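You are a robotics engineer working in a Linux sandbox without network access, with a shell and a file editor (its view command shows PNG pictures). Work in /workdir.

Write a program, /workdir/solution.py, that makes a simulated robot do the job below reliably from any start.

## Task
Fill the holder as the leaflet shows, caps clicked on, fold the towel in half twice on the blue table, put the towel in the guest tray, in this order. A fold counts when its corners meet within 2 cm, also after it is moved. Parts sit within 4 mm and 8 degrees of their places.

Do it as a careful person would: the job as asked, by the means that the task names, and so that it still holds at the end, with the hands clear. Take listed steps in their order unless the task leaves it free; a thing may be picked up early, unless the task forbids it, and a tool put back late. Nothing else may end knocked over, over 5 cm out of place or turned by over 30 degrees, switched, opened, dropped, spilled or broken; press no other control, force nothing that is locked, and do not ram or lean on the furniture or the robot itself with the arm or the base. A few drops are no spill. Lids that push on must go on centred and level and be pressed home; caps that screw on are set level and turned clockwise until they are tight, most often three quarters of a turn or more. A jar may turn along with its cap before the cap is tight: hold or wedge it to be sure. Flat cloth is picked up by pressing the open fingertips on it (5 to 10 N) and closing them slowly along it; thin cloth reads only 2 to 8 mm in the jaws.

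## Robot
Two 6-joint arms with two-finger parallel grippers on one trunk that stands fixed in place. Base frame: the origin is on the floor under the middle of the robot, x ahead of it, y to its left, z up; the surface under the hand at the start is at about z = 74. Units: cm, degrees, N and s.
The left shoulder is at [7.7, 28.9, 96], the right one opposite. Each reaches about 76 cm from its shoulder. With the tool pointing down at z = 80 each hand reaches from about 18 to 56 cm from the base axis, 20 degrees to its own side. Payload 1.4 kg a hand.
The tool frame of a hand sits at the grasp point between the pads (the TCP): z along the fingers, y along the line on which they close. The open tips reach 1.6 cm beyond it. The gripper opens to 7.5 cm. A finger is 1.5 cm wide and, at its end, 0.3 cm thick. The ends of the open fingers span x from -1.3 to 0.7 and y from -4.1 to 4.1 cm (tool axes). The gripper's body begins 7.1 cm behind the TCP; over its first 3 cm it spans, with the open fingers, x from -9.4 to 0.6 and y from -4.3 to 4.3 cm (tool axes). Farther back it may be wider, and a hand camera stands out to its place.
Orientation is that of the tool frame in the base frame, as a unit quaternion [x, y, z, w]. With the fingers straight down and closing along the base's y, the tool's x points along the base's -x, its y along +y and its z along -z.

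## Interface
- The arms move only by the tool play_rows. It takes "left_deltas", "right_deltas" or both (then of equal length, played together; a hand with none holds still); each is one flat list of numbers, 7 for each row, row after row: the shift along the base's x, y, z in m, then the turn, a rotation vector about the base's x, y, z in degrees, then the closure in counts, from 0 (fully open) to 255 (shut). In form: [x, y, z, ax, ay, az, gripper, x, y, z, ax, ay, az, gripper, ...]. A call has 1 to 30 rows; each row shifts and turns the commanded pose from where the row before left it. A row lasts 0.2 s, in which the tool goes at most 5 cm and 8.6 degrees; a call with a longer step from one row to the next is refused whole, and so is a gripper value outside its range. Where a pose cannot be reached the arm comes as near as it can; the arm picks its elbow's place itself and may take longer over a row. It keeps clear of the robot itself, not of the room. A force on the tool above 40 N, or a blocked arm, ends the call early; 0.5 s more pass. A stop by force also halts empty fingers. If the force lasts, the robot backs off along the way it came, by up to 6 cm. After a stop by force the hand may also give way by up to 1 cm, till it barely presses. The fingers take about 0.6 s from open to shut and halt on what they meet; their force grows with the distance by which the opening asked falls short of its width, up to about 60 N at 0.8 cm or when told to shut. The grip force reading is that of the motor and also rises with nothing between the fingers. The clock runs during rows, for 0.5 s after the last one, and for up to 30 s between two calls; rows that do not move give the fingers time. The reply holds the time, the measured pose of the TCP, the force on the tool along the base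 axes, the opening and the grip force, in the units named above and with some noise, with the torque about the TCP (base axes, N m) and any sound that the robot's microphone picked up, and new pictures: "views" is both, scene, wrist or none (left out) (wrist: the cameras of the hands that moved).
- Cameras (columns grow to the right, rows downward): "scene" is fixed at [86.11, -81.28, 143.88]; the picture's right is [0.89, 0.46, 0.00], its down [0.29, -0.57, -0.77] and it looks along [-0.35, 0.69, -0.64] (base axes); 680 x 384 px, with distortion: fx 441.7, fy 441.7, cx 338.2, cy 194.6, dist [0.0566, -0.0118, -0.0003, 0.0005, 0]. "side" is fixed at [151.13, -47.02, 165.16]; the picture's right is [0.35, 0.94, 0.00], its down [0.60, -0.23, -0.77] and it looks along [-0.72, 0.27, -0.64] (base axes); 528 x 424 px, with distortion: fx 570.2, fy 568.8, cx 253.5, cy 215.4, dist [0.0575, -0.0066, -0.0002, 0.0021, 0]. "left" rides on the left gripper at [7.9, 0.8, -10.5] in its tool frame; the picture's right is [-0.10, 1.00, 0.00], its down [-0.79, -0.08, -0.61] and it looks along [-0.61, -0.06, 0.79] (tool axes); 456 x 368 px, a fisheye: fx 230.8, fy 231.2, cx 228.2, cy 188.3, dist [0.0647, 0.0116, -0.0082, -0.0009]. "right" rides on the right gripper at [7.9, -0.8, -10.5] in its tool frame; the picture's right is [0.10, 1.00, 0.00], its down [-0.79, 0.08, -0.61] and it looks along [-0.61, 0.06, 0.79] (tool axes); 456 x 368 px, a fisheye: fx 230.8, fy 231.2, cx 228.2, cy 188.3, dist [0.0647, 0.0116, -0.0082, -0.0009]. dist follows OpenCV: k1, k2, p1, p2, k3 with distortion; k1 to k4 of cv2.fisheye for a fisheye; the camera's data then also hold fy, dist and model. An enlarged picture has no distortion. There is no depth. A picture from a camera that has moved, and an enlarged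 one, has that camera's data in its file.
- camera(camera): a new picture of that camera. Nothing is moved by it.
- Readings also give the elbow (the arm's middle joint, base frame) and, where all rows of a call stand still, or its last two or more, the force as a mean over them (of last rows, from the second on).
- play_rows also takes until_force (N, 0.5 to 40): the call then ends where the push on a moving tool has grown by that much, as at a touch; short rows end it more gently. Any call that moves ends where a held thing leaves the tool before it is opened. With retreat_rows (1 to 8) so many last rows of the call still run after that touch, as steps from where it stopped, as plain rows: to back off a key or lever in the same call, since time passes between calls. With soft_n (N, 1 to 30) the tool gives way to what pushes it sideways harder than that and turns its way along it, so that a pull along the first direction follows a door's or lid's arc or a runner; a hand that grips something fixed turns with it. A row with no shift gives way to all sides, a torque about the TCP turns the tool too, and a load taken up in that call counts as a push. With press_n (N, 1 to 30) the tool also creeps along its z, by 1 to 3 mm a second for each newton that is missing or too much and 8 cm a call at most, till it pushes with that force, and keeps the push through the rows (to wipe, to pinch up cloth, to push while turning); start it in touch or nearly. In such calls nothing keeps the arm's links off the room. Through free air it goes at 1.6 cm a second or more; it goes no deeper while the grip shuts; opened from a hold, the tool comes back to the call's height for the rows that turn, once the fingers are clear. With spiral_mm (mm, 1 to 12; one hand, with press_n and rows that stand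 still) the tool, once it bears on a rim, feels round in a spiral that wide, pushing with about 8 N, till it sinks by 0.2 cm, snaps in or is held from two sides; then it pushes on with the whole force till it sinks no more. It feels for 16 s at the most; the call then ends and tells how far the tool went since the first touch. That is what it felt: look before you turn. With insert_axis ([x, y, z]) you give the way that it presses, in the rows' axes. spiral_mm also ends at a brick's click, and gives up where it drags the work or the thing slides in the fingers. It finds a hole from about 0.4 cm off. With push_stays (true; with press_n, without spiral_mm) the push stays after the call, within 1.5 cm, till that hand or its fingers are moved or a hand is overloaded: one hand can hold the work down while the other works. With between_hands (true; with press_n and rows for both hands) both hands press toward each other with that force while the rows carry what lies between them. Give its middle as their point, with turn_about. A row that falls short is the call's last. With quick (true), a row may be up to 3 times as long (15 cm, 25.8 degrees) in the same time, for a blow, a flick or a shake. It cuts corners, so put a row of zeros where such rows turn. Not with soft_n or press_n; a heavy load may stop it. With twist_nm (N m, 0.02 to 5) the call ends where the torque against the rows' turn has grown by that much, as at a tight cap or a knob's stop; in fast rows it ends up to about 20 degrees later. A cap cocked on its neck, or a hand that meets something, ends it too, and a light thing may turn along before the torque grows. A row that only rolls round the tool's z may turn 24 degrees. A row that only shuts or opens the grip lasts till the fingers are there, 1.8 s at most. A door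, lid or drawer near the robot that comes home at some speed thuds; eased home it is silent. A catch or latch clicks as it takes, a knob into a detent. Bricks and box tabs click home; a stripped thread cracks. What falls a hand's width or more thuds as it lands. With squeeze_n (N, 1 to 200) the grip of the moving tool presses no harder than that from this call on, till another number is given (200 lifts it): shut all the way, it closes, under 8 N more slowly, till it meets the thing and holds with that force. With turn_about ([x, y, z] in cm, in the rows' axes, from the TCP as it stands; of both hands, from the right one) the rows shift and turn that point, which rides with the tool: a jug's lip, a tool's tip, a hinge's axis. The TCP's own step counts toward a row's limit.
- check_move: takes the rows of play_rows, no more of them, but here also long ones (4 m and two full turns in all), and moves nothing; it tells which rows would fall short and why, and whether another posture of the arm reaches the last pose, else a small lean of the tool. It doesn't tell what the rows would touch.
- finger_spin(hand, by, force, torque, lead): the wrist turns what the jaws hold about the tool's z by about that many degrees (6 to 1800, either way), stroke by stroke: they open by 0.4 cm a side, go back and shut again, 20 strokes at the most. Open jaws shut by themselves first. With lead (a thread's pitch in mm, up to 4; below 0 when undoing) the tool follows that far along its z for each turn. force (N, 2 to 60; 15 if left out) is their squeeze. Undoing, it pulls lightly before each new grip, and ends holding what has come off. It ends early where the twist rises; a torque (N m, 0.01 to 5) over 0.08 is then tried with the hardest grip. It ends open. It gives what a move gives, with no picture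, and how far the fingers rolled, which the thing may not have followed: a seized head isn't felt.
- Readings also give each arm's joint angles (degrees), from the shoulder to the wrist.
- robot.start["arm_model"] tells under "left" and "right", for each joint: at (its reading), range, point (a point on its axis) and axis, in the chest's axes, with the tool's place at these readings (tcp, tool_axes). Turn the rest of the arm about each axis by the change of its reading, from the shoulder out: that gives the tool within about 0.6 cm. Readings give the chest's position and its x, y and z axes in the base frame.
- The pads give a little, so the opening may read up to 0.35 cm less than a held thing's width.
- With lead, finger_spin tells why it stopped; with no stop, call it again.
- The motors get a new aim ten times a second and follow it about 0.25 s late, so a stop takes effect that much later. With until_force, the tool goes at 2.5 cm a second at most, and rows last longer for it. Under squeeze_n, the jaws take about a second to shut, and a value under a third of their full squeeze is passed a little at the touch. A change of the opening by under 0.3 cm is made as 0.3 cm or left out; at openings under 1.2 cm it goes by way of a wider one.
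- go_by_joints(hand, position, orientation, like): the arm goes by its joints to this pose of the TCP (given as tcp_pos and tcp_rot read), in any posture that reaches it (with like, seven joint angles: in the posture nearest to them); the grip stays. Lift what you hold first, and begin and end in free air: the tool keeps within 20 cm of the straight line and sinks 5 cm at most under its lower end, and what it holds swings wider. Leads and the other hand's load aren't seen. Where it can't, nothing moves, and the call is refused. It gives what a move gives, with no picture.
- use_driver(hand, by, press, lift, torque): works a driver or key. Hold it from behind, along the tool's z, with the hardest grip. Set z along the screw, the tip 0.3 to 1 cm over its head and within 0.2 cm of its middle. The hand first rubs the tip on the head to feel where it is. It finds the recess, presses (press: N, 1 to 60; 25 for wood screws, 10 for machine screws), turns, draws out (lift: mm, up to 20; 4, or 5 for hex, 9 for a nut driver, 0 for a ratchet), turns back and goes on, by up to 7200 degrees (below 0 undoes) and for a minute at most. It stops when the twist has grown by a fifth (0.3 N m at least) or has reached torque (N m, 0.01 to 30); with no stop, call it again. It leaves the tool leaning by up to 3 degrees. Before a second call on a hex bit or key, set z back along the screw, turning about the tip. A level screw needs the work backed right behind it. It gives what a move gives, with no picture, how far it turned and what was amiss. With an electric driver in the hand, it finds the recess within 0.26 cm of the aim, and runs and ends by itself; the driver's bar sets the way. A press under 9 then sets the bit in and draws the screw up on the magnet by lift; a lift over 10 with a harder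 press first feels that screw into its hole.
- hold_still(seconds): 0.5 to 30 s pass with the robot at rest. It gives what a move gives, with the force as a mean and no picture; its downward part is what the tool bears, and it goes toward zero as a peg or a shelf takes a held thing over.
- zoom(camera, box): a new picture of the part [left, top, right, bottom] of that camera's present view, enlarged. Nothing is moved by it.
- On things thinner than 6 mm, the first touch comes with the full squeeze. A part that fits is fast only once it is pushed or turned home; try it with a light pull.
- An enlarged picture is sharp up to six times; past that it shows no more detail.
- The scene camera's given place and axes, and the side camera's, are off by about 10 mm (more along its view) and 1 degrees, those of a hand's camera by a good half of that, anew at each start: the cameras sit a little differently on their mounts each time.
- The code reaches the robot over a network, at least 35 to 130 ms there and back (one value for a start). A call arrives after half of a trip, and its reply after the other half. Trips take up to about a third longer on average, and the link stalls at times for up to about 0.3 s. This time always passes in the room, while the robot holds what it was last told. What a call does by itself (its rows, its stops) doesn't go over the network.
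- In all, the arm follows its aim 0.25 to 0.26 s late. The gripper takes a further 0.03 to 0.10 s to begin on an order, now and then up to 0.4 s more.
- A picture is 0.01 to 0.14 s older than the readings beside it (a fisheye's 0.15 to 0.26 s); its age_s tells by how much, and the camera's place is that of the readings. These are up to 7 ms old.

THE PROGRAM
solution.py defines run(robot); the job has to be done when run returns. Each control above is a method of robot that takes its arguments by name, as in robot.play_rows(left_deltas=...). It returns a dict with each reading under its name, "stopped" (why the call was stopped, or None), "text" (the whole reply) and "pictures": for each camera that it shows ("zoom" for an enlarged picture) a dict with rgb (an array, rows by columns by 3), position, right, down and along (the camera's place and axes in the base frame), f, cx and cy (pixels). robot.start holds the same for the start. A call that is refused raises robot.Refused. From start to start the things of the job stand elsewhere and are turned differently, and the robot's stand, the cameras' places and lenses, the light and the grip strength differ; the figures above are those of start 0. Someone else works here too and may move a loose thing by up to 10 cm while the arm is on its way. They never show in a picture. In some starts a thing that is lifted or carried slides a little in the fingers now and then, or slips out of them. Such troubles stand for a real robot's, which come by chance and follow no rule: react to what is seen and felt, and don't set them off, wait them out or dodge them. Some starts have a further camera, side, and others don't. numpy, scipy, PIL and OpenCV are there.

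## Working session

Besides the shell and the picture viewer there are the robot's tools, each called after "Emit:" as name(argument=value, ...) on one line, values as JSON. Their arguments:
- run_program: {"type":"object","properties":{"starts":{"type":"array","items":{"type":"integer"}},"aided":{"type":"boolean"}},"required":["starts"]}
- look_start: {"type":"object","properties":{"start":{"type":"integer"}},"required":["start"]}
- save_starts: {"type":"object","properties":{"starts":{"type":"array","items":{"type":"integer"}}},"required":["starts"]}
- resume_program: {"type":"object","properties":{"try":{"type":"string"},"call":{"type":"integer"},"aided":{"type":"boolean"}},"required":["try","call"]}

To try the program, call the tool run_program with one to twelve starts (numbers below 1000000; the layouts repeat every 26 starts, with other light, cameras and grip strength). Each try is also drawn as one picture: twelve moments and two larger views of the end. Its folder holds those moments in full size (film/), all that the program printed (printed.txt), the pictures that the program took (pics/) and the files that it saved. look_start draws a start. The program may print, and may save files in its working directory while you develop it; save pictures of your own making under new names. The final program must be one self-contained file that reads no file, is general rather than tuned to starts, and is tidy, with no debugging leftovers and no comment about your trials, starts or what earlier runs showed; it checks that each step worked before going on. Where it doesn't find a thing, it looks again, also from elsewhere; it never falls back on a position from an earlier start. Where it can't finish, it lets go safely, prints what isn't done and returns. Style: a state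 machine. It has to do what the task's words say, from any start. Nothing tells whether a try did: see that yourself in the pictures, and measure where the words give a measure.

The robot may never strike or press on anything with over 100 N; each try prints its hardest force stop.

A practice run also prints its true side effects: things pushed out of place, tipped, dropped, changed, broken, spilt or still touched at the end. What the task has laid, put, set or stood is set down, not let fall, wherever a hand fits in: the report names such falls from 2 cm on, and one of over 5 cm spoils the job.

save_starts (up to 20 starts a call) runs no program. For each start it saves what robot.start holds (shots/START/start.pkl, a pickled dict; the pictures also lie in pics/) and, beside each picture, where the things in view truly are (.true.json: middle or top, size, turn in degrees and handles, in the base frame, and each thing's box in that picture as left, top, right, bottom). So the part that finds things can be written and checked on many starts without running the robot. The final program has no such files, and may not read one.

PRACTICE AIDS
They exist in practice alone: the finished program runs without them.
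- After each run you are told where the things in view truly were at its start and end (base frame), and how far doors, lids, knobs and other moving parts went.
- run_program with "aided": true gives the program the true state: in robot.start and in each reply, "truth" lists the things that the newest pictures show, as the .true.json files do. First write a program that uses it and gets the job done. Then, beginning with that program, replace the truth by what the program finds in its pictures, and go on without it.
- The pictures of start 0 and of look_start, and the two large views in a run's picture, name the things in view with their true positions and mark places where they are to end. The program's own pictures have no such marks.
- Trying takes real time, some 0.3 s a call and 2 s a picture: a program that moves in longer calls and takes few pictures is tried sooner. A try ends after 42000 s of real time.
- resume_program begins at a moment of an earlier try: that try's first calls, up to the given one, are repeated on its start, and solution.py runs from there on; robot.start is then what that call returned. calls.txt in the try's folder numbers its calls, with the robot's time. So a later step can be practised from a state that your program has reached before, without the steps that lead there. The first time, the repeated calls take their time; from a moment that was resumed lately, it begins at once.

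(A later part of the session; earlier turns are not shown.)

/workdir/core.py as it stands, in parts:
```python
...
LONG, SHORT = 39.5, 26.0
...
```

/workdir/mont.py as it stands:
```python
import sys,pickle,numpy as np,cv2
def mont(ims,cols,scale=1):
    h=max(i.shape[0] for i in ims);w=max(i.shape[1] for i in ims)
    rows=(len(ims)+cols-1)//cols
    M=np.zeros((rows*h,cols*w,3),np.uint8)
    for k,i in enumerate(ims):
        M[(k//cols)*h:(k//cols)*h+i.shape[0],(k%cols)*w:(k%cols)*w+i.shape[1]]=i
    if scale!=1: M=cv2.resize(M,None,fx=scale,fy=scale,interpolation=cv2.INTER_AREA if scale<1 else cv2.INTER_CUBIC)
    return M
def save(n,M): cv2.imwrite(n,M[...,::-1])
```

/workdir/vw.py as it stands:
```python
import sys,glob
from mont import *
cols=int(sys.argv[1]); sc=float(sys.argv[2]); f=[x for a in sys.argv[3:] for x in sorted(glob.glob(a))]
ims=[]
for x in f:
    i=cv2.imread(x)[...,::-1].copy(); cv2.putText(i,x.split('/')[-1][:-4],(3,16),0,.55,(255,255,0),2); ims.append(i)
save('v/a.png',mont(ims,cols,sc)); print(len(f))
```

View /workdir/v/a.png

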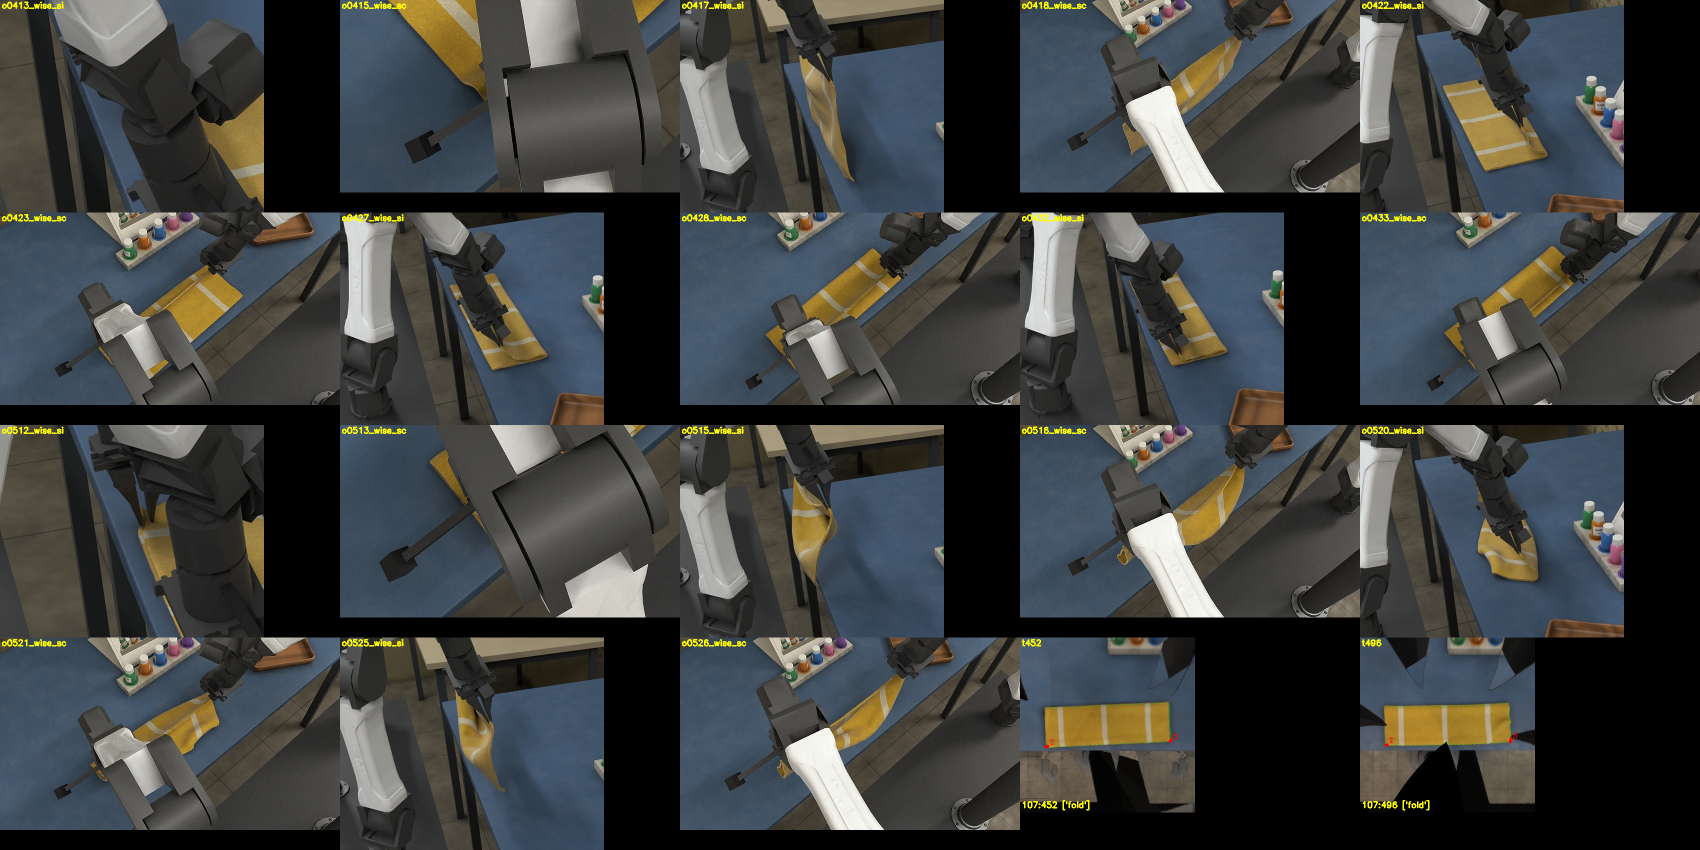

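```bash
cd /workdir
for r in runs/056_start* runs/057_start*; do awk '/^== fold_across/{p=1} /^== view_towel/{p=0} p&&/##/&&!/released/{printf "%s |",$0} p&&/after ##/{print ""}' $r/log.txt | sed "s/  */ /g; s/look_at_corner ## [a-z]* score [0-9.]* moved \[[^]]*\]//g; s/grip_edge ##//; s/, /,/g; s/[0-3]: //g; s/^/${r: -3}/" | cut -c1-330; done
```

```text
t52  {[2.0,-1.8,1.8],[1.2,-0.5,0.6]} |  {[2.5,0.2,1.3],[1.4,0.3,0.8]} |  right gap 0.4 nip [ 7.4 -2.4 0.3] tilt 22 {[4.1,-0.0,2.4],[2.7,0.3,1.4]} |
t53  {[1.7,-1.1,0.3],[2.2,-0.2,1.2]} |  {[2.7,0.2,0.3],[-0.0,-0.5,0.3]} |  left gap 0.38 nip [ 7.4 -3.9 0.5] tilt 14 {[1.0,-0.2,0.3]} |
t54  {[0.2,-0.6,0.3],[0.0,-0.6,1.8]} |  {[0.6,-0.3,0.7],[0.1,-0.8,1.5]} |  left gap 0.4 nip [ 7.1 -2.5 0.5] tilt 14 {[2.4,0.0,0.9],[1.1,-0.3,2.0]} |
t56  {[-0.3,-1.0,1.7],[4.6,-1.6,0.3]} |  {[0.3,0.3,1.7],[0.2,0.5,0.3]} |  left gap 0.91 nip [ 6.9 -2.8 0.4] tilt 6 {[0.9,-0.0,1.6],[1.3,0.1,0.3]} |
t59  {[0.6,-0.5,1.0],[1.6,-0.7,0.5]} |  {[0.5,-0.1,1.8],[1.3,0.0,0.3]} |  left gap 0.85 nip [ 6.7 -3.4 0.3] tilt 5 {[1.5,-0.3,1.9],[2.9,-0.4,0.3]} |
t60  {[-0.6,-0.5,1.5],[0.3,-0.0,0.3]} |  {[-0.2,-0.7,1.6],[0.4,-0.1,0.3]} |  left gap 0.4 nip [ 7.2 -2.9 0.3] tilt 14 {[1.1,-0.5,1.7],[2.3,-0.1,0.3]} |
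t64  {[-0.3,-0.1,0.3],[-0.5,0.2,1.7]} |  {[0.4,-0.6,0.4],[-0.2,-0.8,0.8]} |  left gap 0.38 nip [ 7.4 -3.4 0.8] tilt 14 {[2.4,-1.3,1.1],[1.7,-1.6,2.9]} |
t66  {[0.0,-0.6,1.0],[1.1,-0.2,0.7]} |  {[0.2,-0.3,2.0],[0.6,-0.1,0.3]} |  right gap 0.37 nip [ 8.1 -2.2 1. ] tilt 31 {[1.8,-0.1,2.5],[2.5,0.1,0.3]} |
t70  {[0.6,-0.1,0.3],[0.2,-0.7,1.4]} |  {[0.9,-0.2,0.7],[0.6,0.2,1.6]} |  left gap 0.38 nip [ 5.8 -3.5 0.9] tilt -12 {[1.1,-1.2,1.2],[0.3,-0.9,2.2]} |
t76  {[1.0,-0.1,0.3],[1.3,-0.0,1.9]} |  {[0.7,-0.3,0.3],[0.8,-0.7,1.0]} |  left gap 0.7 nip [ 6.6 -3.6 0.3] tilt -3 {[2.7,-0.9,0.9],[2.3,-1.7,2.4]} |
100  {[0.3,-0.6,1.4],[-0.4,-1.5,0.6]} |  {[-1.1,-1.8,0.9],[0.9,-0.2,0.3]} |  left gap 0.82 nip [ 7.1 -3.3 0.4] tilt 14 {[-0.7,-2.2,0.7],[2.3,-0.9,0.3]} | laid ## left nip [ 6.1 -3.6 2.1] lean -5 {[0.4,-0.6,1.7],[-2.0,-1.7,1.6],[1.0,-2.8,3.9],[-0.3,-1.3,0.6]} | after ## {[0.4,0.7,1.1],[-2.1,-0.8,0.3],[0.4,-1.1,2.2],[-0.3,-0.2,0.3
t84  {[0.4,-0.2,0.9],[-0.4,-1.1,0.5]} |  {[-0.4,-1.6,1.9],[0.5,-0.2,0.3]} |  left gap 0.46 nip [ 7.5 -2.9 0.9] tilt 14 {[0.3,-1.6,1.8],[2.0,-0.5,0.3]} | laid ## left nip [ 6.5 -3.2 2.6] lean 7 {[0.4,-0.2,0.9],[-0.4,-0.8,1.9],[0.9,-2.6,4.1],[-0.4,-1.1,0.5]} | after ## {[0.4,-0.2,0.7],[-0.6,-0.9,0.9],[0.1,-1.8,2.3],[-0.3,-1.1,0.4]
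t88  {[0.4,-0.1,0.9],[0.6,-1.1,0.3]} |  {[0.2,-1.4,1.6],[1.0,-0.1,0.3]} |  left gap 0.51 nip [ 7.7 -3.2 0.5] tilt 15 {[1.6,-1.4,1.6],[2.9,-0.4,0.3]} | laid ## left nip [ 6.6 -3.7 3.6] lean 7 {[0.4,-0.1,1.0],[1.4,0.1,3.0],[1.5,-1.7,4.4],[0.6,-1.1,0.3]} | after ## {[0.4,-0.1,0.7],[1.1,0.5,1.1],[1.3,-0.3,2.5],[0.6,-1.1,0.3]} |
t91  {[-0.2,0.2,0.3],[0.3,0.3,1.8]} |  {[0.2,-0.3,0.3],[0.2,-0.7,1.3]} |  left gap 0.83 nip [ 5.1 -3.2 0.4] tilt 13 {[1.4,-1.8,1.7],[1.2,-2.1,2.6]} | laid ## left nip [ 4.2 -3.1 2.5] lean 5 {[-0.2,0.2,0.3],[0.3,-2.4,4.4],[-0.1,-1.6,4.1],[0.3,0.3,1.8]} | after ## {[-0.1,0.1,0.3],[-1.1,-1.4,2.1],[-0.1,0.4,2.0],[0.2,0.4,1.4]} |
t94  {[0.3,-0.0,0.3],[2.0,-0.3,1.5]} |  {[0.5,-0.6,0.3],[1.7,-1.6,1.1]} |  right gap 0.35 nip [ 7.4 -2.2 0.6] tilt 38 {[2.4,-0.0,0.3],[3.6,-0.7,0.9]} | laid ## right nip [ 6.3 -2.4 1.5] lean 25 {[0.5,0.1,0.3],[1.5,-1.7,2.6],[2.8,-0.8,2.2],[2.2,-0.4,1.8]} | after ## {[0.1,3.0,0.3],[0.2,0.8,2.2],[1.3,1.9,1.8],[1.8,2.8,1.6]} |
t98  {[0.1,-0.5,0.3],[0.7,0.2,1.5]} |  {[0.3,-0.3,0.6],[-0.4,-1.4,0.8]} |  left gap 0.38 nip [ 7.3 -3.1 0.5] tilt 14 {[2.0,-0.6,0.4],[0.5,-1.6,1.4]} | laid ## left nip [ 6. -3.3 1.8] lean 17 {[0.1,-0.5,0.3],[0.3,-2.2,2.9],[-0.5,-1.6,2.6],[0.7,0.1,1.5]} | after ## {[0.2,-0.5,0.3],[-0.4,-2.3,1.9],[-0.6,-1.4,1.4],[0.7,0.1,1.4]} |
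t99  {[0.1,-1.0,2.3],[3.0,-2.5,0.3]} |  {[1.2,-0.5,1.5],[0.9,0.7,0.9]} |  left gap 0.61 nip [ 5.4 -3.4 0.6] tilt 14 {[1.9,-1.5,2.1],[2.0,-1.0,1.0]} | laid ## left nip [ 3.9 -3.6 2.2] lean 6 {[1.0,-2.7,4.0],[0.6,-1.2,3.0],[3.0,-2.3,0.2],[2.4,-4.1,4.1]} | after ## {[0.4,-1.5,2.7],[0.1,-0.9,2.4],[2.7,-2.4,0.3],[0.4,-3.4,5.1]} |
t99  {[0.2,-0.7,1.6],[0.6,-1.2,0.3]} |  {[0.4,-0.8,1.7],[0.7,0.4,0.8]} |  left gap 0.36 nip [ 5.3 -3.3 0.9] tilt 14 {[1.2,-2.0,2.5],[2.1,-1.1,1.8]} | laid ## left nip [ 4.5 -4. 2.4] lean 7 {[0.5,-2.9,3.2],[0.2,-0.7,1.6],[0.6,-1.2,0.3],[1.1,-3.7,3.9]} | after ## {[-0.0,-2.4,1.4],[0.2,-0.7,1.6],[0.6,-1.2,0.3],[-0.2,-3.3,2.0]} |
```

```bash
cd /workdir && for r in runs/058_start{105,107,109,127}; do awk '/^== fold_across/{p=1} /^== view_towel/{p=0} p&&/##/&&!/released/{printf "%s |",$0} p&&/after ##/{print ""}' $r/log.txt | sed "s/  */ /g; s/look_at_corner ## [a-z]* score [0-9.]* moved//g; s/grip_edge ##//; s/, /,/g; s/[0-3]: //g; s/^/${r: -3}/" | cut -c1-420; done; python vw.py 6 .45 'runs/058_start109/o*ross*' 'runs/058_start127/o*ross*' 'runs/058_start104/o*ross*'
```

```text
105  [0.1 0. 2. ] {[-0.6,-0.2,1.1],[-0.8,-0.2,0.5]} |  [ 0.2 0.1 -1. ] {[-1.1,-1.2,2.0],[-0.8,-0.7,0.3]} |  left gap 0.49 nip [ 3.2 -3. 0.4] tilt 14 {[-0.0,-2.8,2.4],[0.1,-3.1,0.5]} | laid ## left nip [ 2.5 -3.4 2.8] lean 5 {[-0.5,-0.2,1.1],[-0.5,-2.5,4.6],[-0.3,-3.6,3.1],[-0.8,-0.2,0.5]} | after ## {[-0.6,-0.2,1.0],[-0.8,-0.2,1.6],[-0.5,-2.4,2.2],[-0.8,-0.2,0.5]} |
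107  [ 1.4 -0.4 4. ] {[1.7,-0.4,0.3],[0.2,-0.6,2.4]} |  [ 0. -0.1 -1. ] {[0.3,-0.5,0.7],[0.5,-0.4,1.4]} |  left gap 0.36 nip [ 3.5 -3.4 0.7] tilt 14 {[1.5,-2.8,2.0],[2.8,-2.4,3.5]} | laid ## left nip [ 2.7 -3.1 3.1] lean 5 {[1.8,-0.6,0.3],[0.7,-2.7,4.6],[2.1,-2.8,6.1],[0.0,-1.3,2.5]} | after ## {[1.6,-0.7,0.3],[-0.5,-1.5,3.1],[-0.0,1.4,2.4],[-0.5,-1.1,1.7]} |
107  [0.2 0.1 2. ] {[0.4,-0.2,0.7],[0.7,-0.2,1.2]} |  [0. 0. 0.] {[0.4,-0.5,0.5],[0.5,-0.8,1.9]} |  left gap 0.42 nip [ 3.4 -3.6 0.2] tilt 14 {[2.0,-2.3,1.5],[1.9,-2.7,2.8]} | laid ## left nip [ 2.5 -3.3 2.8] lean 5 {[1.3,-3.9,4.8],[0.5,-0.2,0.7],[0.8,-0.2,1.3],[1.2,-3.0,5.6]} | after ## {[-1.7,-2.6,1.0],[0.5,-0.1,0.3],[0.7,-0.1,0.9],[-1.0,-0.5,0.4]} |
109  [ 0. 0.4 -1. ] {[0.4,-0.3,1.4],[-0.2,-0.6,0.7]} |  [ 0.4 0.2 -2. ] {[-0.5,-1.2,1.9],[0.1,-0.2,0.3]} |  left gap 0.48 nip [ 3.7 -3.3 0.3] tilt 15 {[0.6,-2.7,2.1],[1.7,-2.2,0.3]} | laid ## left nip [ 2.1 -3.5 2.1] lean -6 {[0.4,-0.5,1.4],[-0.8,-3.1,3.9],[0.0,-4.0,2.9],[-0.2,-0.7,0.6]} | after ## {[0.3,-0.5,1.3],[-1.7,-1.3,0.4],[-1.8,-3.2,1.9],[-0.2,-0.7,0.6]} |
127  [0.1 0.3 1. ] {[0.9,0.1,1.2],[0.3,-0.4,0.6]} |  [ 0.3 0.1 -1. ] {[0.0,-1.6,1.4],[0.4,-0.6,0.3]} |  left gap 0.37 nip [ 3.2 -3.3 0.7] tilt 13 {[1.1,-2.8,2.2],[1.1,-3.4,0.4]} | laid ## left nip [ 2.3 -3.7 2.5] lean -5 {[0.8,-0.0,1.1],[-0.1,-3.4,4.1],[0.1,-3.7,1.9],[0.3,-0.4,0.7]} | after ## {[0.7,-0.1,1.0],[-0.1,-0.3,1.5],[0.1,-2.3,2.0],[0.2,-0.6,0.6]} |
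24
```

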